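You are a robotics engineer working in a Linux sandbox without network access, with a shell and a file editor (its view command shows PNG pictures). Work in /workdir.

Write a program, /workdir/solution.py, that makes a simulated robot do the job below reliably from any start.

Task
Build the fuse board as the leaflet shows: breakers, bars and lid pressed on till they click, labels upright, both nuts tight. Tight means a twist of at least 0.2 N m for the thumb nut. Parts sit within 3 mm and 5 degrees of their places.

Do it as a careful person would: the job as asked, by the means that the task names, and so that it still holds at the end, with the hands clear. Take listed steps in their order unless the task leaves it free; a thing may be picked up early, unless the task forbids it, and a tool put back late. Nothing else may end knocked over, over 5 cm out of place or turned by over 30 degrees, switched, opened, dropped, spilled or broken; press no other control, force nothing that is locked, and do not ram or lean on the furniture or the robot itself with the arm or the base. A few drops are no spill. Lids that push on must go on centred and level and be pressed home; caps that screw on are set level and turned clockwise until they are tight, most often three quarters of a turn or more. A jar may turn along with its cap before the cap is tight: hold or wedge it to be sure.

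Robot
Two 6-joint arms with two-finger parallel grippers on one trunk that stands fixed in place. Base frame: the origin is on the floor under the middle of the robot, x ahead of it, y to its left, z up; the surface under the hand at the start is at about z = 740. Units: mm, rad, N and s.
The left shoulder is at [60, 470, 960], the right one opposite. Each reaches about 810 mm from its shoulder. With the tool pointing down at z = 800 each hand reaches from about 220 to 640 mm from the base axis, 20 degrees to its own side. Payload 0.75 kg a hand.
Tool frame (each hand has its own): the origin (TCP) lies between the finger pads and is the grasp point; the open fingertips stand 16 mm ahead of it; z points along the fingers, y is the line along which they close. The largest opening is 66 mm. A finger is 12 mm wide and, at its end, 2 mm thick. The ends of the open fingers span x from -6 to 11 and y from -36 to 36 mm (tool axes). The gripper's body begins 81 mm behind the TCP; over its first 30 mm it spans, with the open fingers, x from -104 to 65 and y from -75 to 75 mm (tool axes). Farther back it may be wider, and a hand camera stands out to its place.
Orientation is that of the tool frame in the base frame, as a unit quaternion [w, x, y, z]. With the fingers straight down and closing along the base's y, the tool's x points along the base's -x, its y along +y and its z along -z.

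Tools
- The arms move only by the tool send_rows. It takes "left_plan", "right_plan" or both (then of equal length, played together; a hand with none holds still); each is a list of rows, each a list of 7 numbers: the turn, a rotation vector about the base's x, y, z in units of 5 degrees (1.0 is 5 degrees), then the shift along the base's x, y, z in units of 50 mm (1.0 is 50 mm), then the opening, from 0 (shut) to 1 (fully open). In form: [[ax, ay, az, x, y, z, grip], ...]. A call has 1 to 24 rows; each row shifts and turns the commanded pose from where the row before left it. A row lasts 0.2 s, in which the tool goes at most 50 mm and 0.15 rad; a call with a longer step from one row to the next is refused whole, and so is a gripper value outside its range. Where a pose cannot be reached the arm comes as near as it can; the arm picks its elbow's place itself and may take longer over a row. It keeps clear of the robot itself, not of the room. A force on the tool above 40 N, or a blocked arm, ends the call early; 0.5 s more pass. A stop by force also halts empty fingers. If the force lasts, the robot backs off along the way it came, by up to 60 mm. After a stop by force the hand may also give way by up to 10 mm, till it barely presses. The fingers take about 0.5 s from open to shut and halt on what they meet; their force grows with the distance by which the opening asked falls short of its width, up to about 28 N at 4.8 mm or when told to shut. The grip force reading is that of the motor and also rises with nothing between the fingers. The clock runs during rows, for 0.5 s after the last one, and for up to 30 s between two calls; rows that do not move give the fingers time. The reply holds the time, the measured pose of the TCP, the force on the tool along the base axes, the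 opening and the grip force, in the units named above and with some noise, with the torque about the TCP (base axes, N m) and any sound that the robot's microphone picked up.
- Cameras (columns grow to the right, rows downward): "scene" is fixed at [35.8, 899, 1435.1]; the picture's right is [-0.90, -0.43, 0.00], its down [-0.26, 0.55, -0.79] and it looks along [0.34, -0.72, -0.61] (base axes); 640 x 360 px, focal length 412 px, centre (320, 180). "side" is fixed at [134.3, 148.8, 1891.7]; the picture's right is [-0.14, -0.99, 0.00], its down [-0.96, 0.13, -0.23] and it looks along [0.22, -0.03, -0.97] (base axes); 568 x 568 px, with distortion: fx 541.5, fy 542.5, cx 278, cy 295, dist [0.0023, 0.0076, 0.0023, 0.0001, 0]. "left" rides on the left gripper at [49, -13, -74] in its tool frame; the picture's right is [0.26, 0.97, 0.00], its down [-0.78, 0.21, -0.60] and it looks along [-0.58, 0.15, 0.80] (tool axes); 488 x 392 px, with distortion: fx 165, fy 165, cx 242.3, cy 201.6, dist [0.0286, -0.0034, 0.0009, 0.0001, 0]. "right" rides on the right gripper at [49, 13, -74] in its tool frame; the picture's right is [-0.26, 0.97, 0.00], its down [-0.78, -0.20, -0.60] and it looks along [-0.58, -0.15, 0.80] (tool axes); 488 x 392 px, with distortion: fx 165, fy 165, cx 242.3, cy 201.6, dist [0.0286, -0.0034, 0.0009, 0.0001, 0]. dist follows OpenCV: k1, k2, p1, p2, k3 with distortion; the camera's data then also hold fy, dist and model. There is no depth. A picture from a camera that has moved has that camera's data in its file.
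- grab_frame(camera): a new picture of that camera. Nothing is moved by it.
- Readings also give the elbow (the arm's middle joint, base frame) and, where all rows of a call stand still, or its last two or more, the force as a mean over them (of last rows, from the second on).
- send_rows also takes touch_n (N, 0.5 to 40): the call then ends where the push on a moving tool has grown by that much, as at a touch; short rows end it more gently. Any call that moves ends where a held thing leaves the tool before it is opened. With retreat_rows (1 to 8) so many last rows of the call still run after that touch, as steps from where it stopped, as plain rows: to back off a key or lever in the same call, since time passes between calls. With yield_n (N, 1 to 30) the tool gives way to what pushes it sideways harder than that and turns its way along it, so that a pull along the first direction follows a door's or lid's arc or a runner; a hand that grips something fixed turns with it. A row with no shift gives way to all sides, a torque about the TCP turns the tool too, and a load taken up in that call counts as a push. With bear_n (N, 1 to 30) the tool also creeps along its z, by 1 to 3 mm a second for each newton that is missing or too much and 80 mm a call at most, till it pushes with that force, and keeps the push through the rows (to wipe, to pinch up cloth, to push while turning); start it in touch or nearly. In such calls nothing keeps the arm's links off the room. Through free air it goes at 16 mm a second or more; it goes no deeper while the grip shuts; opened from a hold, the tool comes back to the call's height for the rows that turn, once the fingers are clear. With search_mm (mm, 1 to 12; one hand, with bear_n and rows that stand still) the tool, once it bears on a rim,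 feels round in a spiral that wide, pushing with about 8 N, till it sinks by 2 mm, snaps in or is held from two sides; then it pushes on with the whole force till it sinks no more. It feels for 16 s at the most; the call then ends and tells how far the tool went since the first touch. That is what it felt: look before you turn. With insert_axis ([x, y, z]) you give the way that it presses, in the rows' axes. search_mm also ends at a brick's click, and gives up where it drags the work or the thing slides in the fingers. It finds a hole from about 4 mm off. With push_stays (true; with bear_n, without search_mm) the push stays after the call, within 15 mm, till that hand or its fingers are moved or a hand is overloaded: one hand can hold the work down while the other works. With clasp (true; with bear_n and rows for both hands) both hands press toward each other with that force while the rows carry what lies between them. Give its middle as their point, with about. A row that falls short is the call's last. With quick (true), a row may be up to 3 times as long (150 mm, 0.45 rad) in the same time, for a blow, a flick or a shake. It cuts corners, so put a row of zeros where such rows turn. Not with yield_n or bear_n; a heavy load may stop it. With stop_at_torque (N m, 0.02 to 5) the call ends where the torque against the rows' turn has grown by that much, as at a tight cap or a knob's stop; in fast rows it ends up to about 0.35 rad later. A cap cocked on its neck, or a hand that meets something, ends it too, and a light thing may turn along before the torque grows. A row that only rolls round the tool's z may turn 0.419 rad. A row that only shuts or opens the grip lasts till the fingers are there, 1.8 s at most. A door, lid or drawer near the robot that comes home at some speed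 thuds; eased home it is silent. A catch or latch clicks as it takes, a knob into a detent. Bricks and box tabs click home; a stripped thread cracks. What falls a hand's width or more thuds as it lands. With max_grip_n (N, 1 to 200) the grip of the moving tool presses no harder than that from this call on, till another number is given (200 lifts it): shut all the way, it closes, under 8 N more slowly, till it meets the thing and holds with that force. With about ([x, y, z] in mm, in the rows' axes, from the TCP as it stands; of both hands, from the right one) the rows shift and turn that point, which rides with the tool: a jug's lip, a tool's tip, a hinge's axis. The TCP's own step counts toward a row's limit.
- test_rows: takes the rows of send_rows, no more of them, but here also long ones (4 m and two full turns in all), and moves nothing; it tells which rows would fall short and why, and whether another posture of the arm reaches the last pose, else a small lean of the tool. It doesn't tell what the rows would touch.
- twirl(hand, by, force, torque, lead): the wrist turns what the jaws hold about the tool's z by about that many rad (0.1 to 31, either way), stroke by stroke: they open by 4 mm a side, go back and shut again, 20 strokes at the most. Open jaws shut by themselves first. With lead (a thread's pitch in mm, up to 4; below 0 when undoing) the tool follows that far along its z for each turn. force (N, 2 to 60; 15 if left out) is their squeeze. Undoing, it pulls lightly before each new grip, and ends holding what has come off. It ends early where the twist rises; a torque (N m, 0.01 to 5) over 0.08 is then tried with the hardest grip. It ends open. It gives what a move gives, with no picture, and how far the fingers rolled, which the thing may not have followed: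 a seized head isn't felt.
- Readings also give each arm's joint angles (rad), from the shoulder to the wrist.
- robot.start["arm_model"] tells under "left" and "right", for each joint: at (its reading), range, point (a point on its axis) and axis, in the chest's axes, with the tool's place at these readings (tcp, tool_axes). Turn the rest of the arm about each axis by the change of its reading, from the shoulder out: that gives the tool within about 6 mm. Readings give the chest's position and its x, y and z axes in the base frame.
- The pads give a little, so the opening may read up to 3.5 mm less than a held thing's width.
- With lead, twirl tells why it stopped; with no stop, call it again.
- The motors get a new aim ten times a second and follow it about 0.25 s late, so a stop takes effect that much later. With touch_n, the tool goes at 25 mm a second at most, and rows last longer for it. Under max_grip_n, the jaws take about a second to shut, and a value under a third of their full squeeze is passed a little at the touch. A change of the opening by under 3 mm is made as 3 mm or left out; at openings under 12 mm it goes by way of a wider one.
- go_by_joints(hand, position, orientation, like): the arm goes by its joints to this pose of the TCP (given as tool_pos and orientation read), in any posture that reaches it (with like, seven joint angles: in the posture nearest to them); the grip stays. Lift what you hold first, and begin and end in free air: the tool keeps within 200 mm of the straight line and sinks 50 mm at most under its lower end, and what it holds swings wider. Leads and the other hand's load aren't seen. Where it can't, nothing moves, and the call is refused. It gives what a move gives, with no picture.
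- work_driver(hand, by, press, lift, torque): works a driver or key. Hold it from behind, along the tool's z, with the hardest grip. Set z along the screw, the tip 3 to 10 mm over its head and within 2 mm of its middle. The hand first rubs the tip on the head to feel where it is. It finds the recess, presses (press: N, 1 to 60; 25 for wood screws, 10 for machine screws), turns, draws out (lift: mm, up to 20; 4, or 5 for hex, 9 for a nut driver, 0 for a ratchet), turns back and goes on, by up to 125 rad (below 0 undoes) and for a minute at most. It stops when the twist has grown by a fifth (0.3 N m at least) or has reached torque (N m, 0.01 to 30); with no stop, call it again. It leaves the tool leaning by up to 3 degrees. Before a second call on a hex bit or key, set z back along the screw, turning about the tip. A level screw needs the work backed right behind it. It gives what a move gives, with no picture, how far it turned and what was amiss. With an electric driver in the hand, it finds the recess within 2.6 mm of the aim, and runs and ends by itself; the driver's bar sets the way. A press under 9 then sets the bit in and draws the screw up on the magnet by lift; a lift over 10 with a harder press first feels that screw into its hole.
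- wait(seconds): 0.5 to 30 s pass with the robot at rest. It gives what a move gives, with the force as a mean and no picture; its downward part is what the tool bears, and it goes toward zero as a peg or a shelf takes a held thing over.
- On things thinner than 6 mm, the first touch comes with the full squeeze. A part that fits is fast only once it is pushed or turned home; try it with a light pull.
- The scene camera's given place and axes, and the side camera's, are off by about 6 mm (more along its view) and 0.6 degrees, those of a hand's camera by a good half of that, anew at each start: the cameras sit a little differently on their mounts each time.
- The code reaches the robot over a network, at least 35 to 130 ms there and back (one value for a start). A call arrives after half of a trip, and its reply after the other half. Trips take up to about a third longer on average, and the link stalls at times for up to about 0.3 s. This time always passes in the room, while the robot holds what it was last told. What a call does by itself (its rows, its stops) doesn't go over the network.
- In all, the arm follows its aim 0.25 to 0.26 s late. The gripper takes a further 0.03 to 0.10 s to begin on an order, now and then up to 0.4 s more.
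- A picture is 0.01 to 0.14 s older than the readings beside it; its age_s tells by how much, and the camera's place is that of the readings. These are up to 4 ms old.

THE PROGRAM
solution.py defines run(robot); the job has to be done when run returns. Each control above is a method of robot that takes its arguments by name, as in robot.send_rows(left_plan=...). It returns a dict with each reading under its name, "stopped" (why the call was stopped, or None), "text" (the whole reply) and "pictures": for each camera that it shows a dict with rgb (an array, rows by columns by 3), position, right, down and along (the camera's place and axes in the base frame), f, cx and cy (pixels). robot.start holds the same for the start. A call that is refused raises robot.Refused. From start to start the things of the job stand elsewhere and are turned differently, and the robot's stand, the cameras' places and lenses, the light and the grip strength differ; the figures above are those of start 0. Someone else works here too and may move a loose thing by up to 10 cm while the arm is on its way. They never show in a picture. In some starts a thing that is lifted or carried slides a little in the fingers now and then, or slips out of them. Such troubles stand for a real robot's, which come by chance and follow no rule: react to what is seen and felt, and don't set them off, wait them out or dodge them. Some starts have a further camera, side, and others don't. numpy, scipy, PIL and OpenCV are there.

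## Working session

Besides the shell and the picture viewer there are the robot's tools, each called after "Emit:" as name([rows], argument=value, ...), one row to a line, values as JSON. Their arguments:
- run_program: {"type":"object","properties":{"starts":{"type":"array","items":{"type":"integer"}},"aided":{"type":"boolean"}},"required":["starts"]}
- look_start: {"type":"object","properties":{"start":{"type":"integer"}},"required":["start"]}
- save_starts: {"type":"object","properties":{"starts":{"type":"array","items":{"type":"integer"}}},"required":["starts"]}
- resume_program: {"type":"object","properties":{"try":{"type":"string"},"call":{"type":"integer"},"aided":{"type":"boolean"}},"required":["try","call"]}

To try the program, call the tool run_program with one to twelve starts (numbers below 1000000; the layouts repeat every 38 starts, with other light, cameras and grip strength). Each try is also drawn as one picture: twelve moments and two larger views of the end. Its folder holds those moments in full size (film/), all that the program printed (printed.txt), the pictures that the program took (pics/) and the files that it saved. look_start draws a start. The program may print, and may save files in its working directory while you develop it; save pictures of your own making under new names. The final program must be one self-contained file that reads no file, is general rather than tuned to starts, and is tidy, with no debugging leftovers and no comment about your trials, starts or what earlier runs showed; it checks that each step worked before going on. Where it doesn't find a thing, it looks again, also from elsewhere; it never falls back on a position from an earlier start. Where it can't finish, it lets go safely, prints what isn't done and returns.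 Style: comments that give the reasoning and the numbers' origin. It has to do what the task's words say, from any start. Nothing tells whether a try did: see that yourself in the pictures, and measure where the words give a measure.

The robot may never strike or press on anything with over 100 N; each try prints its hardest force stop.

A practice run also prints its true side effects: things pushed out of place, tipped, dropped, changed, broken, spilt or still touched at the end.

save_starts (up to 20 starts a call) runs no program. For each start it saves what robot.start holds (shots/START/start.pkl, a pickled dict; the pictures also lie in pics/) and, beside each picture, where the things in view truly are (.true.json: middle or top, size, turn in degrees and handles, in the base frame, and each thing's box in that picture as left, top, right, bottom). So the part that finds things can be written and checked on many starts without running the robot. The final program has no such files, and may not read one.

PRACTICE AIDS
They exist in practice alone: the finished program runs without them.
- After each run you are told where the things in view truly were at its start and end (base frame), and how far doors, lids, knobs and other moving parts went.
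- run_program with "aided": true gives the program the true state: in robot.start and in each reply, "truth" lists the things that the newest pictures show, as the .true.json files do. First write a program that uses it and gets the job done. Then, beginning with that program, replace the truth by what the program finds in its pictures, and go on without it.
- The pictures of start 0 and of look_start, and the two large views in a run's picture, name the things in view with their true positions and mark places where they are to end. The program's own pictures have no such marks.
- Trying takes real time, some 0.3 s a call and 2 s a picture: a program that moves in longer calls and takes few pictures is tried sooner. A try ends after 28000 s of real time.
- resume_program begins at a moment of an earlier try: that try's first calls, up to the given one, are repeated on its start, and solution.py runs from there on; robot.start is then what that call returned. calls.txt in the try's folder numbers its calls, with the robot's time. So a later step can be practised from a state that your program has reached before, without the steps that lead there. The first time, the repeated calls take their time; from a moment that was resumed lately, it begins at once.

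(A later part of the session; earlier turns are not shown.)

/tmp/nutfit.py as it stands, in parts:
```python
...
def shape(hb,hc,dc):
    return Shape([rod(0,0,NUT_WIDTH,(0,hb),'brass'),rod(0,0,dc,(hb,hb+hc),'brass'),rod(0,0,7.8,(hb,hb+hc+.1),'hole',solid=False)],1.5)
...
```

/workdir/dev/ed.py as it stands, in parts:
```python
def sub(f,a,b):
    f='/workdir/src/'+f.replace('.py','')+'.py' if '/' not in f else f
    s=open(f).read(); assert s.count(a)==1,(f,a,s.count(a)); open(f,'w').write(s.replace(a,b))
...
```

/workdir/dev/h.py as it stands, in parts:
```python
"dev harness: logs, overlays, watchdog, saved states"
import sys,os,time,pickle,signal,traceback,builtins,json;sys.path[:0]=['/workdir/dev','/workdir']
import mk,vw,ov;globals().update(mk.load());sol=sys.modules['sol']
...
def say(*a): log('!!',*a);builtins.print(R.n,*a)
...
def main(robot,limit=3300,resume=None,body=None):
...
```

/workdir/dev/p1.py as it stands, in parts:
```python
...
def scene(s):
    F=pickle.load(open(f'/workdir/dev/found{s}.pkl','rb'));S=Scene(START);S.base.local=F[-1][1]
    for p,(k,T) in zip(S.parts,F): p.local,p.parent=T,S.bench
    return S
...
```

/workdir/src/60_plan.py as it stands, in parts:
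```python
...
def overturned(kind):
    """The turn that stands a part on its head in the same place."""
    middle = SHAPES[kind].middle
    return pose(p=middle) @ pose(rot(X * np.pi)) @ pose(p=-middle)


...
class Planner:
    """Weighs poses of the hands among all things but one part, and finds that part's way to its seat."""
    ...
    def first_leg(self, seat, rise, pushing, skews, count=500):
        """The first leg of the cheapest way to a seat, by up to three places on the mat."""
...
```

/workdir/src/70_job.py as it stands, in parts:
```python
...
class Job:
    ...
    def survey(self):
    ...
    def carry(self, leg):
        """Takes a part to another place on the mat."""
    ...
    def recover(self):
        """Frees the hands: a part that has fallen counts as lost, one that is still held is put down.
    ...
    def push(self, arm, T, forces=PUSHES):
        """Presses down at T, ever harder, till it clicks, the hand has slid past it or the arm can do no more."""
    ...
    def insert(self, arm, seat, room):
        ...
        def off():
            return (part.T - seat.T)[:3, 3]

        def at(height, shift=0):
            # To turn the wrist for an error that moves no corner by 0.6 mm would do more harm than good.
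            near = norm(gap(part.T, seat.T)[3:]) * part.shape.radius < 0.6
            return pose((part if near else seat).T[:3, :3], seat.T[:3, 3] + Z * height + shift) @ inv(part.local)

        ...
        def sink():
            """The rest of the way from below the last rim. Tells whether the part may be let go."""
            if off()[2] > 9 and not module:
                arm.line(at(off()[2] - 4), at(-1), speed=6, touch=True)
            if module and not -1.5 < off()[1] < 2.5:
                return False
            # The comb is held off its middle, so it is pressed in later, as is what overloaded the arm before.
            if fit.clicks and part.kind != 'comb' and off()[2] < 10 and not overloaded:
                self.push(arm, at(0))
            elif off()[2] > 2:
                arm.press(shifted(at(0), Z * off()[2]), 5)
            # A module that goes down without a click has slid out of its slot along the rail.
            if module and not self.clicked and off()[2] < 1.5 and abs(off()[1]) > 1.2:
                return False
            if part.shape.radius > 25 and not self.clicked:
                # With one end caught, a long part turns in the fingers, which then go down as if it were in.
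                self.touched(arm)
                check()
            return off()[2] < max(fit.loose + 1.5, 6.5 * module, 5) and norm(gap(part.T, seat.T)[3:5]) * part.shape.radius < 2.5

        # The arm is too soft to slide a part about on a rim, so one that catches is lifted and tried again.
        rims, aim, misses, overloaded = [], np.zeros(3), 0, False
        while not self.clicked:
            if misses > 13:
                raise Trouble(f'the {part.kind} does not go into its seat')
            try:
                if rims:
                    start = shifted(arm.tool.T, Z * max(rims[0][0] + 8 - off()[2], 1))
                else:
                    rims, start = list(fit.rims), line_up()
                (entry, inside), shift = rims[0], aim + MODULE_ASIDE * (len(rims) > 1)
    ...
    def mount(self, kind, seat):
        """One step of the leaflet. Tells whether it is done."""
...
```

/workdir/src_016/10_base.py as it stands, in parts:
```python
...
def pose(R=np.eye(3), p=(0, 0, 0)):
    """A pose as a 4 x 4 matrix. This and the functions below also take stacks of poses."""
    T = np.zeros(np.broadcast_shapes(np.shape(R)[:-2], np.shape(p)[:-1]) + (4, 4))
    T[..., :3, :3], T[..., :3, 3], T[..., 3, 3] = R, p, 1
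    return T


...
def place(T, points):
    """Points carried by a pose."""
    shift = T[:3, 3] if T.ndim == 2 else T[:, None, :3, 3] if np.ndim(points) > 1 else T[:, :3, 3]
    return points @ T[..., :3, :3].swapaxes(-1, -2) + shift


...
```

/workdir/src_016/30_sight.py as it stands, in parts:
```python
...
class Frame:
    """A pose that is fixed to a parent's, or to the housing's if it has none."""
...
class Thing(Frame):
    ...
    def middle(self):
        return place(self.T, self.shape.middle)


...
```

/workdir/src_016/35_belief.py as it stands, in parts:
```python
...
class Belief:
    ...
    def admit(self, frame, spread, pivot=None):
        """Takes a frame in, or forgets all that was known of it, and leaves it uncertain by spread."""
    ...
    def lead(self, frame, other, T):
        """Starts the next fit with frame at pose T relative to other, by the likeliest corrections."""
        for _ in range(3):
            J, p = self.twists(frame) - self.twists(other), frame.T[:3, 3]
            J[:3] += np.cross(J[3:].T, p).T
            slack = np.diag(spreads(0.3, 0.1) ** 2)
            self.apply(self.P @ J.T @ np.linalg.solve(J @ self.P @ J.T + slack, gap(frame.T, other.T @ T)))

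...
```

```bash
cd /workdir; cat > /tmp/e5.py <<'E'
import sys;sys.path[:0]=['/workdir/dev']
from ed import *
sub('70_job',"""                self.push(arm, at(0))
            elif""","""                self.push(arm, at(0, lead))
            elif""")
sub('70_job',"""            # A module that goes down without a click has slid out of its slot along the rail.
            if module and not self.clicked and off()[2] < 1.5 and abs(off()[1]) > 1.2:
                return False
""","""            # A module that goes down without a click has slid out of its slot, and would slide so again.
            if module and not self.clicked and off()[2] < 1.5 and abs(off()[1]) > 1.2:
                lead[1] -= 0.6 * off()[1]
                return False
""")
sub('70_job',"        rims, aim, misses, overloaded = [], np.zeros(3), 0, False\n","        rims, aim, lead, misses, overloaded = [], np.zeros(3), np.zeros(3), 0, False\n")
E
./py /tmp/e5.py; sed -n 296,312p src/70_job.py; cat > solution.py <<'E'
import sys;sys.path[:0]=['/workdir/dev']
import h
from h import *
def body(J):
    J.survey()
    left=[s for s in SEATS if s[0] in('cover','nut')]
    J.mount('cover',Frame(left[0][1],J.housing))
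    nuts=[p for p in J.scene.parts if p.kind=='nut']
    if h.START%2==0:
        nut=J.in_hand=min(nuts,key=lambda p:-p.middle[1])
        try:
            spots,_=Planner(J.scene,nut).spots(300);m=place(spots,nut.shape.middle)
            m=m[norm(m[:,:2]-(-170,-100),axis=1).argmin()];goal=pose(p=m*(1,1,0))@overturned('nut')
            for k in range(4):
                leg=Planner(J.scene,nut).first_leg(goal,25,0,())
                J.carry(leg)
                if leg.last: break
            nut.local=pose(p=nut.middle*(1,1,0));J.belief.admit(nut,RESTING)
            if h.START%4==0:
                old=Job.confirm
                def once(s,part,*a):
                    Job.confirm=old
                Job.confirm=once
        except Trouble as t: h.say('prep',t);J.recover()
        c=Job.candidates
        def cand(s,kind): Job.candidates=c;return [nut]
        Job.candidates=cand
    for kind,seat in left[1:2+(h.START%2)]: h.say(kind,J.mount(kind,Frame(seat,J.housing)))
def run(robot):
    h.MOST[0]=9;h.main(robot,1100,body=body)
E
cd dev; time ONLY="cover nut" ../py mock.py 0 0 200 | tail -5; grep -v "line err" /tmp/mock0/out.txt | tail -40 | cut -c1-170
```

```text
        """Takes the first of some parts that can be moved away from a point. Tells whether there was one."""
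        for part in parts:
            try:
                leg = Planner(self.scene, part).leg_aside(point)
            except Trouble:
                continue
            self.carry(leg)
            return True
        return False

    def recover(self):
        """Frees the hands: a part that has fallen counts as lost, one that is still held is put down.
        If it has turned in the fingers, they may have room only when it is let go a little above the mat."""
        for h, arm in enumerate(self.arms.values()):
            for height in (0, 0, 4, 8, 12):
                part = arm.hand.held
                if part is None or self.clicked:
84 nut: the fingers have lost the nut
259 SKIPPED nut
260 The fuse board is built.
260 end t 281 wall 60 wait 29 pics 48
 214    look r fixed 0.87 hand [-0.  0. -0.] nut 85/92 moved [ 0.1  0.  -0.1][-0.2  0.4 -0.2]  part [-0.2  0.4 34.9][-0.2  0.4 -0.2]
 214     hold [0.  0.1 0.1][ 0.2 -0.4  0.3]  
 216    look r fixed 0.86 hand [ 0. -0. -0.] nut 88/97 moved [ 0. -0. -0.][ 0.   0.3 -0.2]  part [-0.3  0.4 20.6][-0.2  0.8 -0.3]
 216     hold [ 0.  0. -0.][ 0.2 -0.2  0.2]  
 219     press 5 F [0, 0, 0] z 65.8  part [ -5.9  -5.6 -16.4][-2.1  2.7 -0.2]
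 222   inserted False
 224    look r fixed 0.83 hand [-0. -0. -0.] nut 4/21 moved [-0.7 -0.6 -0.8][ 1.2 -1.  -0. ] 
 224     take nut True [  -5.2 -127.2   81.2] share 0.78 of 1 tilt 3 gain 639/286 [-5.2 -5.2  2.3][-2.4  1.3 -0.5]
 224   lies_in False [-5.2 -5.2 10.3][-2.4  1.3 -0.5]
 224  pick nut right cost 14 at [  -5.2 -127.2   81.2] tilt 3 w 25 pad [ 0.  0. 11.] lean 28 > 30 to [   0.  -122.    70.4] True
 226    look r fixed 0.86 hand [ 0.1 -0.  -0. ] nut 81/86 moved [-0.6 -0.6  0.5][-0.2 -0.1  2.3] 
 229     holds 24.799999999999905 0
 232    look r fixed 0.87 hand [-0.   0.   0.1] nut 78/87 moved [-0.1 -0.   0.5][0.1 0.  0. ]  part [-0.1  0.  35.6][0.1 0.  0. ]
 232     hold [ 0.1 -0.  -0.4][0.  0.1 0. ]  
 234    look r fixed 0.86 hand [-0.  0. -0.] nut 79/87 moved [-0.   0.1 -0.2][0.2 0.1 0.2]  part [-0.   0.1 20.4][0.3 0.1 0.2]
 234     hold [-0.  -0.   0.2][ 0.1  0.2 -0.1]  
 237     press 5 F [0, 0, 0] z 62.4  part [ -6.6  -4.8 -18.7][-1.4  2.2  0.4]
 240   inserted False
 242    look r fixed 0.83 hand [-0.  -0.  -0.1] nut 0/0 moved [0. 0. 0.][0. 0. 0.] 
 242     take nut True [  -7.  -127.2   82. ] share 0.77 of 23 tilt 3 gain 621/290 [-0.5 -0.4  0.5][-1.6  2.8 -5.1]
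 242   lies_in False [-7.  -5.1 11.1][-1.6  2.8 -5.1]
 242  pick nut right cost 14 at [  -7.  -127.2   82. ] tilt 3 w 25 pad [ 0.  0. 11.] lean 19 > 23 to [   0.  -122.    70.4] True
 244    look r fixed 0.85 hand [-0.  0.  0.] nut 81/85 moved [0.2 0.1 0. ][-0.9 -0.2  1.3] 
 247     holds 24.999999999999904 0
 249    look r fixed 0.86 hand [ 0. -0. -0.] nut 71/73 moved [ 0.3  0.2 -0.4][0.1 0.  0.1]  part [ 0.3  0.2 34.7][0.1 0.  0.1]
 249     hold [-0.2  0.   0.4][-0.1 -0.1 -0.1]  
 251    look r fixed 0.85 hand [-0.  0.  0.] nut 71/73 moved [ 0. -0.  0.][-0.  -0.2  0.2]  part [ 0.  -0.1 20.6][ 0.1 -0.2  0.3]
 251     hold [-0. -0. -0.][ 0.1 -0.1 -0.2]  
 254     press 5 F [0, 0, 0] z 66.2  part [ -6.   -5.9 -17.6][-1.8  1.9  0.2]
 257   inserted False
 259    look r fixed 0.83 hand [ 0. -0. -0.] nut 1/1 moved [0.  0.2 0.1][-0.2  0.  -0. ] 
 259     take nut False [   1.4 -120.7   74.1] share 0.38 of 1 tilt 19 gain 506/247 [ 1.4  1.3 -4.8][-11.5  14.9   0.4]
 259     take nut False [  -0.9 -123.5   76.1] share 0.32 of 1 tilt 157 gain 571/316 [-0.9 -1.5  5.2][  6.5 -22.4   0.6]
 259     take nut False [  -4.5 -126.6   80.9] share 0.58 of 1 tilt 178 gain 579/298 [-8.3 -6.2  8.6][-6.7  5.3 -2.7]
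 259     take nut True [  -6.9 -128.7   77.8] share 0.82 of 1 tilt 3 gain 630/293 [-1.1  0.4  0.3][ 2.2  0.8 -1.4]
 259   lies_in False [-7.  -6.6  6.9][-0.8  2.5 36. ]
 259 !! SKIPPED nut
 259   recover
 260 !! The fuse board is built.
 260 !! end t 281 wall 60 wait 29 pics 48
real	1m0.223s
user	0m58.218s
sys	0m2.083s
```

```bash
cd /workdir; cat solution.py; wc -l src/*; ls runs | tail -8
```

```text
import sys;sys.path[:0]=['/workdir/dev']
import h
from h import *
def body(J):
    J.survey()
    left=[s for s in SEATS if s[0] in('cover','nut')]
    J.mount('cover',Frame(left[0][1],J.housing))
    nuts=[p for p in J.scene.parts if p.kind=='nut']
    if h.START%2==0:
        nut=J.in_hand=min(nuts,key=lambda p:-p.middle[1])
        try:
            spots,_=Planner(J.scene,nut).spots(300);m=place(spots,nut.shape.middle)
            m=m[norm(m[:,:2]-(-170,-100),axis=1).argmin()];goal=pose(p=m*(1,1,0))@overturned('nut')
            for k in range(4):
                leg=Planner(J.scene,nut).first_leg(goal,25,0,())
                J.carry(leg)
                if leg.last: break
            nut.local=pose(p=nut.middle*(1,1,0));J.belief.admit(nut,RESTING)
            if h.START%4==0:
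                old=Job.confirm
                def once(s,part,*a):
                    Job.confirm=old
                Job.confirm=once
        except Trouble as t: h.say('prep',t);J.recover()
        c=Job.candidates
        def cand(s,kind): Job.candidates=c;return [nut]
        Job.candidates=cand
    for kind,seat in left[1:2+(h.START%2)]: h.say(kind,J.mount(kind,Frame(seat,J.housing)))
def run(robot):
    h.MOST[0]=9;h.main(robot,1100,body=body)
    84 src/10_base.py
   118 src/20_shape.py
   128 src/25_parts.py
   286 src/30_sight.py
   133 src/35_belief.py
   119 src/40_arm.py
   181 src/45_scene.py
   314 src/47_find.py
    61 src/48_room.py
   207 src/50_motion.py
   241 src/60_plan.py
   750 src/70_job.py
  2622 total
015_start40
015_start46
015_start52
015_start53
016_start100
016_start101
016_start116
016_start133
```

```bash
cd /workdir; cat src/70_job*
```

```text
# ---------------------------------------------------------------- the job

# By kind, in mm over the seat: where it is lined up; for each rim on its way, where it can catch on it and below
# which it is past it; and where the fingers must have room to let it go. Then whether it clicks.
Fit = collections.namedtuple('Fit', 'over rims loose clicks')
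FITS = {'grommet': Fit(45, [(23, 16)], 2, False), 'comb': Fit(42, [(8.3, 6)], 6, True),
        'sleeve': Fit(75, [(53, 49)], 2, False), 'cover': Fit(45, [(13, 6.5)], 2, False),
        'nut': Fit(35, [(10.6, 9.6)], 8, False), 'lid': Fit(36, [(5.1, 8)], 2, True),
        **{kind: Fit(34, [(8.8, 6.5)], 3, True) for kind in ('neutral', 'earth')},
        **{kind: Fit(85, [(33.3, 28), (7.4, 7.4)], 2, True) for kind in MODULES}}
# A module passes its first rim this far aside, clear of its neighbour and of the comb's trough.
MODULE_ASIDE = np.array([2, -3, 0])
# Breakers click at about 20 N, the bars, the comb and the lid at 25 N. Friction in the joints takes a third off
# these pushes, and the robot stops by itself at 40 N.
PUSHES = 12, 20, 28, 36, 44, 52
# Shut on nothing, the jaws read less than this; the thinnest hold is 7 mm.
EMPTY = 3
# The nuts' thread: its pitch in mm, and the turns from where a nut stands on its end till it is tight.
PITCH, NUT_TURNS = 1.2, 6.1
# At full stretch the arms are too weak to click a bar in. They are strong enough if the housing is no further
# ahead than this, and either in front of the robot's middle or at least so far to one side.
NEAR_X, NEAR_Y = 530, 100
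# The places on the mat at which the first pictures are aimed, then those for a further search.
SURVEY = ([('right', x, y) for x, y in ((0, -400), (-200, -400), (-200, -180), (-40, -200))]
          + [('left', x, y) for x, y in ((-70, 60), (-200, 70), (-200, 330), (0, 330))])
BEAT = np.array([(x, y, 0) for x in (-220, -70, 80) for y in (-400, -250, -90, 70, 230, 390)], float)


def way_out(T):
    """As near to straight up as the open fingers can go without brushing what is between them."""
    return unit(Z - T[:3, 1] * T[2, 1])


def groove_shade(view, grommet):
    """How bright the middle of a grommet's top is beside its flanges: 1.05 or more, but 0.85 in the groove that
    only its underside has."""
    strips = np.array([[(x, y, 22.4) for y in range(-8, 9)] for x in (-4.2, 0, 4.2)])
    left, middle, right = view.read(view.project(place(grommet.T, strips))).mean(2)
    return np.median(2 * (middle + 0.5) / (left + right + 1))


def misfit(part, seat):
    """How far a part is from its seat: across and upward in mm, and in degrees."""
    shift = part.middle - place(seat.T, part.shape.middle)
    return norm(shift[:2]), shift[2], norm(gap(nearest_alike(part.kind, part.T, seat.T), seat.T)[3:]) / DEG


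class Job:
    def __init__(self, robot):
        self.robot, self.scene = robot, Scene(robot.start)
        self.belief, self.housing = self.scene.belief, self.scene.housing
        self.arms = {name: Arm(robot, self.scene, name) for name in self.scene.hands}
        self.parked, self.in_hand, self.chances = set(), None, 0

    @property
    def sky(self):
        """The room for long moves: above all that may stand on the table."""
        return Room(self.scene.hazards + [Thing('clutter', np.eye(4))])

    @property
    def clicked(self):
        """Whether a click was heard since this step began."""
        return any(arm.clicks for arm in self.arms.values())

    # ------------------------------------------------------------ moving about

    def park(self, arm):
        if arm.name not in self.parked:
            arm.travel(self.scene.base.T @ pose(DOWN, (300, -450 * arm.tool.side, 1030)), self.sky, OPEN)
            self.parked.add(arm.name)

    def use(self, name):
        """An arm to work with, once the other is out of its way."""
        self.park(self.arms['left' if name == 'right' else 'right'])
        self.parked.discard(name)
        return self.arms[name]

    # ------------------------------------------------------------ looking

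    def view_from(self, point, sight, charge, name=None):
        """Takes a hand, the named one if it can, to where a point lies at sight in its frame. Returns its arm."""
        planner = Planner(self.scene)
        wanted = [other == name if name else other not in self.parked for other in planner.names]
        name, T = planner.pointing(point, sight, OPEN, charge - np.c_[wanted] * (20 if name else 2))
        arm = self.use(name)
        arm.travel(T, self.sky, OPEN)
        return arm

    def view_of(self, point, heading, name=None):
        """A view from 180 mm above, with the camera facing about that way."""
        return self.view_from(point, Z * 180, 3 * ATTITUDES[:, :2, 0] @ (np.cos(heading), np.sin(heading)), name)

    def view_aslant(self, point, name=None):
        """A close view between the open fingers, about 50 degrees off the vertical."""
        sight = np.array([-35, 0, 55])
        return self.view_from(point, sight, 25 * np.abs(ATTITUDES[:, 2] @ unit(sight) + 0.65), name)

    def survey(self):
        scene, shots, evidence = self.scene, [], []
        for name, arm in self.arms.items():
            scene.see(arm.hand, self.robot.start['pictures'][name])
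            arm.sync()
        for name, x, y in SURVEY:
            arm = self.view_of(np.array([x, y, 0]), 0, name)
            picture = self.robot.grab_frame(camera=arm.name)['pictures'][arm.name]
            scene.see(arm.hand, picture)
            shots.append((arm.hand, arm.tool.q, picture))
        # The first pictures are fitted once more with all that the later ones taught about the arms.
        for hand, q, picture in shots:
            hand.tool.q = q
            view = scene.see(hand, picture).view
            view.freeze()
            evidence.append(Evidence(view))
        for arm in self.arms.values():
            arm.note(arm.reply)
        scene.surveyed = True
        Search(scene, evidence).find(scene.parts)
        self.seek(scene.parts, np.array([80, -330, 0]), 3, evidence)

    def seek(self, parts, near, views, evidence=()):
        """Looks for lost parts from ever new places, beginning near a point."""
        evidence, near = list(evidence), np.zeros(3) if near is None else near * (1, 1, 0)
        places = [near, near] + 2 * list(BEAT[np.argsort(norm(BEAT - near, axis=1))])
        for k, point in enumerate(places[:views]):
            if all(part.local is not None for part in parts):
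                return
            try:
                view = self.view_of(point, 2.4 * k + dice.normal(0, 0.3)).look().view
            except Trouble:
                continue
            view.freeze()
            evidence.append(Evidence(view))
            if len(evidence) > 1:
                Search(self.scene, evidence[-4:], fallen=True).find(self.scene.lost)

    def retrieve(self, part):
        """Seeks a lost part where it was last seen, then where it may have been taken for another, then all over."""
        self.seek([part], part.last, 2)
        for other in self.scene.loose:
            if part.local is None and other.local is not None and TELLTALE[other.kind] == TELLTALE[part.kind]:
                with contextlib.suppress(Trouble):
                    self.revisit(other)
                self.seek([other], other.last, 2)
        self.seek([part], part.last, 2 + 2 * len(BEAT))

    def search(self, view, unknown):
        """A search in one view for some parts, with all other things in their places."""
        search = Search(self.scene, [Evidence(view)], fallen=True)
        search.explain([thing for thing in self.scene.things if thing not in unknown])
        return search

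    def look(self, arm):
        """Takes a picture. Parts that are lost, or have gone from their places, are sought in it."""
        edges = arm.look()
        doubtful = [part for part in self.scene.loose if part is not self.in_hand
                    and edges.agreement(part)[1] < 0.25 * edges.agreement(part)[0] - 5]
        if doubtful or self.scene.lost:
            search = self.search(edges.view, doubtful)
            for part in doubtful:
                if search.judge(part)[0] < -CLEAR_GAIN:
                    part.lose()
            search.find(self.scene.lost, (0.55,))
        return edges

    def confirm(self, part, edges, *guesses):
        """Seeks a part in a picture: where it is thought to be, then at some other poses, then all over."""
        search = self.search(edges.view, [part])
        if part.local is None:
            return search.find([part])
        T, before = part.T, self.belief.memory()
        share, (gain, area, _, _) = edge_share(part, edges.agreement(part)), search.judge(part)
        plausible = gain > 0 and (search.likeliest(part) == T).all()
        # A nut's paint tells little of how it lies, and its round outline fits half of its edges any way up.
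        if part.kind == 'nut' and share < 0.75 and gain > -CLEAR_GAIN:
            if search.take(part, [T, *guesses, *search.tumbled(part)], 0.55):
                return
            self.belief.recall(before)
        if plausible and share > 0.5:
            return
        # With its paint there but few of its edges, it stays where it is unless it fits clearly better elsewhere.
        least = share + 0.08 if plausible and gain > 0.25 * area and share > 0.25 else 0
        part.lose()
        if not any(search.judge(Thing(part.kind, guess))[0] > 0 and search.take(part, [guess], max(least, 0.45))
                   for guess in (T, *guesses)):
            search.find([part], sorted({max(bar, least) for bar in BARS}, reverse=True))
        if least and part.local is None:
            self.belief.recall(before)

    def revisit(self, part):
        """Goes to look at a part. Tells whether it is where it was thought to be."""
        T = part.T
        self.belief.loosen(part, spreads(2, 3))
        self.confirm(part, self.look(self.view_of(part.middle, dice.uniform(0, 7))))
        return part.local is not None and norm(gap(T, nearest_alike(part.kind, part.T, T)) / spreads(4, 8)) < 1

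    def check_hold(self, arm):
        """Looks how the part now lies in the fingers. That it has slid far is believed only if it fits clearly better."""
        part, belief = arm.hand.held, self.belief
        if arm.hand.opening < EMPTY:
            raise Trouble(f'the {part.kind} is no longer in the hand')
        belief.loosen(part, spreads((0.7, 0.2, 0.7), (0.6, 1.2, 0.6)), PADS)
        edges = self.look(arm)
        (shown, matched), before = edges.agreement(part), belief.memory()
        if matched < 0.6 * shown:
            belief.loosen(part, spreads((5, 1.5, 5), (3, 9, 3)), PADS)
            belief.seek(edges.view, self.scene.things, [part], 0.8)
            shown, again = belief.fit([edges.view], self.scene.things, [part])[0].agreement(part)
            if again < max(1.5 * matched + 5, 0.45 * shown):
                belief.recall(before)
        return edges.view

    def touched(self, arm):
        """A push bends the arm in ways that its readings don't tell. The mat can slide, and the housing on it."""
        self.belief.loosen(arm.tool, np.repeat([0, 0.003], 6))
        self.belief.loosen(self.scene.base, spreads((0.4, 0.4, 0), (0, 0, 0.04)))
        self.belief.loosen(self.housing, spreads((0.3, 0.3, 0), (0, 0, 0.1)))

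    # ------------------------------------------------------------ picking and placing

    def grip(self, arm, T, width, room):
        """Comes down to T from above it and shuts the jaws on something so wide."""
        leeway = room.leeway(T[None], np.array([min(width + PLAY, OPEN)]))[0]
        # The spare room is shared between the fingers' insides and outsides.
        opening, height = width + PLAY + (0, 2, 4, 7, 10)[leeway], (arm.tool.T - T)[:3, 3] @ way_out(T)
        arm.line(shifted(T, way_out(T) * 0.75 * height), speed=10, opening=opening)
        arm.settle(T)
        blocked = norm(gap(arm.tool.T, T)[:3]) > 4.5
        if not blocked:
            arm.jaws(0)
        # The pads give by up to 3.5 mm.
        if blocked or not -5 < arm.hand.opening - width < 3:
            self.withdraw(arm, opening, room)
            raise Trouble('the fingers missed their hold')

    def withdraw(self, arm, opening, room):
        arm.jaws(opening)
        arm.line(arm.above(arm.tool.T, room, HOVER, way_out(arm.tool.T)), speed=16)

    def pick(self, leg):
        arm, part = self.use(leg.hand), leg.part
        part.local = leg.start
        # Unless this leg works, another grasp is liked better next time.
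        part.failed.append((leg.hand, leg.grasp))
        T = part.T @ leg.grasp
        arm.travel(arm.above(T, Planner(self.scene, part).room, HOVER, way_out(T)), self.sky, OPEN)
        self.belief.loosen(part, spreads((2, 2, 0), (0, 0, 3)))
        self.confirm(part, self.look(arm))
        if part.local is not None:
            part.local = nearest_alike(part.kind, part.T, leg.start)
        if part.local is None or (np.abs(gap(T, part.T @ leg.grasp)) > spreads(10, 12)).any():
            raise Trouble(f'the {part.kind} is not where it was')
        room = Planner(self.scene, part).room
        self.grip(arm, part.T @ leg.grasp, leg.width, room)
        # The jaws bring the part to their middle and square to the pads; along them it stays as it lay.
        planned, axis = leg.grasp @ pose(p=PADS), leg.grasp[:3, 1]
        shift, turn = gap(planned, inv(part.T) @ arm.tool.T @ pose(p=PADS)).reshape(2, 3)
        part.local = pose(p=PADS) @ inv(nudged(planned, np.r_[shift - axis * (axis @ shift), axis * (axis @ turn)]))
        part.parent, arm.hand.held = arm.tool, part
        self.belief.admit(part, spreads((0.8, 0.4, 0.8), (0.6, 1, 0.6)), PADS)
        return arm, room

    def release(self, arm, room, spare):
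        part = arm.hand.held
        with contextlib.suppress(Stop):
            arm.press(arm.tool.T, 0, rows=2, rest=0)
        part.local, part.parent, arm.hand.held = part.T, self.scene.bench, None
        self.belief.admit(part, spreads(1.5, 3))
        self.withdraw(arm, arm.hand.opening + spare, room)

    def put(self, arm, spot, room):
        part = arm.hand.held
        arm.travel(arm.above(spot @ inv(part.local), room, 25), self.sky)
        self.check_hold(arm)
        if Planner(self.scene, part).room.headroom(place(spot, part.shape.skin), 0, 0) < -3:
            raise Trouble(f'the place for the {part.kind} is taken')
        arm.line(*shifted(spot, np.outer((15, -1.5), Z)) @ inv(part.local), speed=9, touch=True)
        if part.middle[2] - place(spot, part.shape.middle)[2] > 5:
            raise Trouble(f'something is under the {part.kind}')
        self.release(arm, room, PLAY + 4)
        part.local = room.settle(part.shape, SET_DOWN.get(part.kind, UPRIGHT), part.T[None])[0]
        self.belief.admit(part, RESTING)

    def carry(self, leg):
        """Takes a part to another place on the mat."""
        before, self.in_hand = self.in_hand, leg.part
< truncated lines 288-465 >
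... part) < 0.95 - 0.13 * part.upsets:
                part.local, part.upsets = part.local @ overturned('grommet'), part.upsets + 1
                raise Trouble('the grommet is upside down')
            return at(height - 8, aside)

        def dip(start, entry, shift):
            arm.line(start, at(entry + 10, shift), speed=12)
            check()
            arm.line(at(entry + 5, shift), speed=4)
            if norm((off() - shift)[:2]) > 1.1:
                arm.line(at(entry + 3, shift), speed=4)
            arm.line(at(entry + 1, shift), at(max(entry - 10, 2 if module else -1), shift), speed=4, touch=True)

        def sink():
            """The rest of the way from below the last rim. Tells whether the part may be let go."""
            if off()[2] > 9 and not module:
                arm.line(at(off()[2] - 4), at(-1), speed=6, touch=True)
            if module and not -1.5 < off()[1] < 2.5:
                return False
            # The comb is held off its middle, so it is pressed in later, as is what overloaded the arm before.
            if fit.clicks and part.kind != 'comb' and off()[2] < 10 and not overloaded:
                self.push(arm, at(0, lead))
            elif off()[2] > 2:
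                arm.press(shifted(at(0), Z * off()[2]), 5)
            # A module that goes down without a click has slid out of its slot, and would slide so again.
            if module and not self.clicked and off()[2] < 1.5 and abs(off()[1]) > 1.2:
                lead[1] -= 0.6 * off()[1]
                return False
            if part.shape.radius > 25 and not self.clicked:
                # With one end caught, a long part turns in the fingers, which then go down as if it were in.
                self.touched(arm)
                check()
            return off()[2] < max(fit.loose + 1.5, 6.5 * module, 5) and norm(gap(part.T, seat.T)[3:5]) * part.shape.radius < 2.5

        # The arm is too soft to slide a part about on a rim, so one that catches is lifted and tried again.
        rims, aim, lead, misses, overloaded = [], np.zeros(3), np.zeros(3), 0, False
        while not self.clicked:
            if misses > 13:
                raise Trouble(f'the {part.kind} does not go into its seat')
            try:
                if rims:
                    start = shifted(arm.tool.T, Z * max(rims[0][0] + 8 - off()[2], 1))
                else:
                    rims, start = list(fit.rims), line_up()
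                (entry, inside), shift = rims[0], aim + MODULE_ASIDE * (len(rims) > 1)
                dip(start, entry, shift)
                # Heights are known only to a millimetre or two, so the bound gives a little with every miss.
                if off()[2] < inside + 0.2 * misses:
                    if len(rims) > 1:
                        rims, aim = rims[1:], np.zeros(3)
                        continue
                    if sink():
                        break
                # A caught part slides a little. The next try starts half that way back, and further out on a spiral.
                spiral = spin(2, 2.4 * misses) @ X * 0.45 * np.sqrt(misses + 1)
                aim, misses = spiral + np.clip(shift - off(), -3, 3) * (0.5, 0.5, 0), misses + 1
                # It may also have turned between the pads, and has so for sure if it stands well over the rim.
                misses += 3 * (off()[2] > entry + 5)
                self.belief.loosen(part, spreads(0, (0, 100 / part.shape.radius, 0)), PADS)
            except Stop:
                rims, misses, overloaded = [], misses + 5, True
            self.touched(arm)
        self.release(arm, room, PLAY + 1)

    def thumb(self, part):
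        """Presses a part that lies in its seat with the shut fingertips. Returns the arm that did it."""
        top = (4, 0, NOSE_TOP) if part.kind in MODULES else (0, 0, 2 * part.shape.middle[2])
        planner = Planner(self.scene)
        name, T = planner.pointing(place(part.T, top) + Z * 5, FINGERTIP, 0, 0, rise=30, pushing=2)
        arm, grasp = self.use(name), inv(part.T) @ shifted(T, -Z * 5)
        arm.travel(arm.above(T, planner.room, 20), self.sky, 0)
        self.look(arm)
        with contextlib.suppress(Stop):
            arm.line(shifted(part.T @ grasp, Z * 12), part.T @ grasp, speed=7, touch=True)
            self.push(arm, shifted(part.T @ grasp, -Z * 5), PUSHES if FITS[part.kind].clicks else PUSHES[:1])
            arm.press(arm.tool.T, 0, rows=2, rest=0)
        arm.line(arm.above(arm.tool.T, planner.room, HOVER), speed=16)
        self.belief.loosen(part, spreads((0.5, 0.5, 3), 2))
        return arm

    def lies_in(self, arm, part, seat):
        """Looks whether a part that was let go is over its seat and below the rim."""
        fit, nut = FITS[part.kind], part.kind == 'nut'
        guesses = [shifted(seat.T, Z * fit.loose)] + [seat.T @ overturned('nut')] * nut
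        self.confirm(part, self.look(self.view_aslant(part.middle, arm.name) if nut else arm), *guesses)
        if part.local is None:
            raise Trouble(f'the {part.kind} is not to be seen at its seat')
        if nut and misfit(part, seat)[1] < 1.5:
            # Only on its head does a nut slide all the way down the stud.
            part.local = guesses[1]
        elif not nut and misfit(part, seat)[1] > 1:
            # A picture from above tells little of heights.
            self.belief.loosen(part, spreads((0, 0, 1.5), 0))
            self.look(self.view_aslant(part.middle, arm.name))
        across, up, turn = misfit(part, seat)
        return across < 4.5 and turn < 14 and up < fit.rims[-1][1] + 1.5

    def wring(self, arm, nut, poses, pause):
        """Turns a nut through some poses, 5 degrees apart, and counts the signs running that it is tight: a twist
        of 0.12 N m more than on the free nut, one of 0.24 more, and pads that roll aside on it."""
        start, signs = place(arm.tool.T, PADS), nut.signs
        # A tight nut may roll out of the pads, which ends the move.
        nut.signs += 1
        # A push helps the thread to catch, and later keeps the hand from lifting the housing.
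        force, speed = -Z * (4 if nut.turns < 1.5 else 2.5), 44 if poses[0, 2, 2] < -0.99 else 34
        arm.follow(arm.tool.joints(poses), speed, pause, opening=0, force=force, touch=True)
        if abs(arm.hand.opening - NUT_WIDTH) > 3:
            raise Trouble('the fingers have lost the nut')
        twist, rolled = arm.twist - np.median(nut.torques), norm((place(arm.tool.T, PADS) - start)[:2]) > 3
        new = sum(map(int, (twist > 0.12, twist > 0.24, rolled and not pause)))
        nut.signs, nut.torques = (signs + new) * (new > 0), nut.torques + [arm.twist]
        nut.local = shifted(nut.local, -Z * PITCH * len(poses) / 72 * (nut.turns < NUT_TURNS))
        nut.turns += len(poses) / 72

    def bout(self, arm, nut, stroke):
        """Turns a nut by about two turns, stroke by stroke, or till there are three signs that it is tight."""
        begun = nut.turns
        while True:
            poses = stroke()
            late = nut.signs or nut.turns + len(poses) / 72 > NUT_TURNS - 0.5
            if late:
                arm.jaws(0)
                if abs(arm.hand.opening - NUT_WIDTH) > 3:
                    raise Trouble('the fingers missed the nut')
            # Near the end it goes by 25 degrees at a time, and after each sign the fingers take a fresh hold.
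            for piece in np.array_split(np.arange(1, len(poses)), (len(poses) - 1) // 5 if late else 1):
                self.wring(arm, nut, poses[piece], 0 if late else 2)
                if nut.signs:
                    break
            if nut.signs >= 3 or nut.turns > begun + 1.9:
                return
            arm.follow(arm.tool.joints(stroke()[piece[-1]::-1]), 44, pause=2, rest=0, opening=NUT_OPENING)

    def screw(self, nut, seat):
        """Turns a nut down on its stud, with a look before each bout. Tells whether it is tight."""
        planner = Planner(self.scene, nut)
        name, poses = planner.strokes(seat.T)
        arm, poses = self.use(name), inv(seat.T) @ poses

        def stroke():
            return shifted(seat.T @ poses, Z * np.clip(misfit(nut, seat)[1], 0, 8))

        while nut.signs < 3 and nut.turns < NUT_TURNS + 1.5:
            arm.travel(arm.above(stroke()[0], planner.room, 25), self.sky, NUT_OPENING)
            self.touched(arm)
            self.belief.loosen(nut, spreads((0.3, 0.3, 0.3), 0))
            self.look(arm)
            arm.line(shifted(stroke()[0], Z * 15), speed=12)
            arm.settle(stroke()[0])
            try:
                self.bout(arm, nut, stroke)
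            finally:
                self.withdraw(arm, NUT_OPENING, planner.room)
        hard, nut.signs = nut.signs >= 3, 0
        if hard and nut.turns > NUT_TURNS - 0.7:
            return True
        # The count and the twist disagree, so its height decides. If it stays down however far the hand turns,
        # then weak pads slip on it.
        self.belief.loosen(nut, spreads((0, 0, 4), 0))
        self.look(self.view_aslant(nut.middle, name))
        up = misfit(nut, seat)[1]
        nut.turns, nut.downs = NUT_TURNS - max(up, 0) / PITCH, nut.downs + (up < 1.5)
        if up > 6 and not hard:
            # It has not caught the thread.
            nut.local, nut.parent, nut.turns = nut.T, self.scene.bench, None
            self.belief.admit(nut, spreads(2, 3))
        return up < 1.5 and (hard or nut.downs > 1)

    def still_on(self, nut):
        """Looks whether a nut that has given trouble is still on its stud."""
        if self.search(self.look(self.view_aslant(nut.middle)).view, [nut]).judge(nut)[0] < -CLEAR_GAIN:
            nut.lose()
            nut.parent, nut.turns = self.scene.bench, None
        return nut.turns is not None

    def finish(self, arm, part, seat):
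        """Checks a part that was let go at its seat, and does what is left to do. Tells whether it is home."""
        for presses in range(3):
            if self.clicked or not self.lies_in(arm, part, seat):
                return self.clicked
            across, up, turn = misfit(part, seat)
            if part.kind == 'nut':
                # From now on it is only turned: to pull at it would lift the housing.
                part.local, part.parent, part.turns = shifted(seat.local, Z * 7.5), self.housing, 0
                self.belief.admit(part, spreads((0.3, 0.3, 1), 0.5))
                return self.screw(part, seat)
            down = up < (1.8 if part.kind == 'grommet' else 2.5) and turn < min(5, 3 / part.shape.radius / DEG)
            if down and not FITS[part.kind].clicks:
                return True
            # What a press has not helped is taken out again. The cover is open where the thumb would press.
            if presses == (2 if FITS[part.kind].clicks and not down else 1) or part.kind in ('cover', 'sleeve'):
                break
            arm = self.thumb(part)
        if part.kind == 'grommet' and 1.8 < up < 5:
            # Its groove is 3 mm deep, so it stands on its head.
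            part.local = part.T @ overturned('grommet')
        return False

    # ------------------------------------------------------------ the steps

    def plan(self, parts, seat):
        fit = FITS[parts[0].kind]
        for skews in SKEWS:
            leg = min((Planner(self.scene, part).first_leg(shifted(seat.T, Z * fit.loose), fit.over, fit.clicks, skews)
                       for part in parts), key=lambda leg: leg.cost)
            if np.isfinite(leg.cost):
                break
        return leg

    def candidates(self, kind):
        """The part that was begun with, or else all of its kind that aren't built in; sought if none is known."""
        parts = [self.in_hand] if self.in_hand else [p for p in self.scene.parts if p.kind == kind and p.seat is None]
        if all(part.local is None for part in parts):
            self.retrieve(parts[0])
        return [part for part in parts if part.local is not None]

    def advance(self, parts, seat):
        """Takes one of some like parts one leg further. Tells whether it is then home."""
        if parts[0].turns is not None:
            return self.still_on(parts[0]) and self.screw(parts[0], seat)
        if self.chances and misfit(parts[0], seat)[0] < 10:
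            # It was left at its seat when something went wrong, and may only need a press.
            chances, self.chances = self.chances, self.chances - 1
            home = self.finish(self.view_of(parts[0].middle, chances * 2), parts[0], seat)
            self.chances = 0
            return home
        leg = self.plan(parts, seat)
        if not np.isfinite(leg.cost):
            self.make_room(leg.part, seat)
            return False
        part = self.in_hand = leg.part
        if not leg.last:
            self.carry(leg)
            return False
        arm, room = self.pick(leg)
        seat = Frame(nearest_alike(part.kind, seat.local, inv(self.housing.T) @ leg.goal), self.housing)
        self.chances = 2
        self.insert(arm, seat, room)
        home, self.chances = self.finish(arm, part, seat), 0
        return home

    def mount(self, kind, seat):
        """One step of the leaflet. Tells whether it is done."""
        self.in_hand, self.chances = None, 0
        for arm in self.arms.values():
            arm.clicks = 0
        for _ in range(16):
            parts = self.candidates(kind)
            if not parts:
                print(f'No {kind} is to be seen.')
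                break
            try:
                home = self.advance(parts, seat)
            except Trouble as trouble:
                print(f'{kind}: {trouble}')
                self.recover()
                home = self.clicked
            if home:
                part = self.in_hand
                part.local, part.parent, part.seat = seat.local, self.housing, seat
                self.belief.admit(part, spreads((0.5, 1, 0.5), 0.5))
                return True
        return False

    def build(self):
        left, scene = list(SEATS), self.scene
        try:
            self.survey()
            x, y, z = home = inv(scene.base.T)[:3, 3]
            aside = 0 if abs(y) < NEAR_Y / 4 else np.sign(y) * max(abs(y), NEAR_Y)
            self.move_mat(self.housing, np.array([min(x, NEAR_X), aside, z]))
            while left and self.mount(left[0][0], Frame(left[0][1], self.housing)):
                left.pop(0)
            # The mat goes back where it was, by a fin of the cover if that is on.
            self.move_mat(next((thing for thing in scene.built if thing.kind == 'cover'), self.housing), home)
        except Trouble as trouble:
            print(trouble)
        for arm in self.arms.values():
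            self.let_go(arm)
            with contextlib.suppress(Trouble):
                self.park(arm)
        print('Not done: ' + ', '.join(kind for kind, _ in left) if left else 'The fuse board is built.')


def run(robot):
    Job(robot).build()
```

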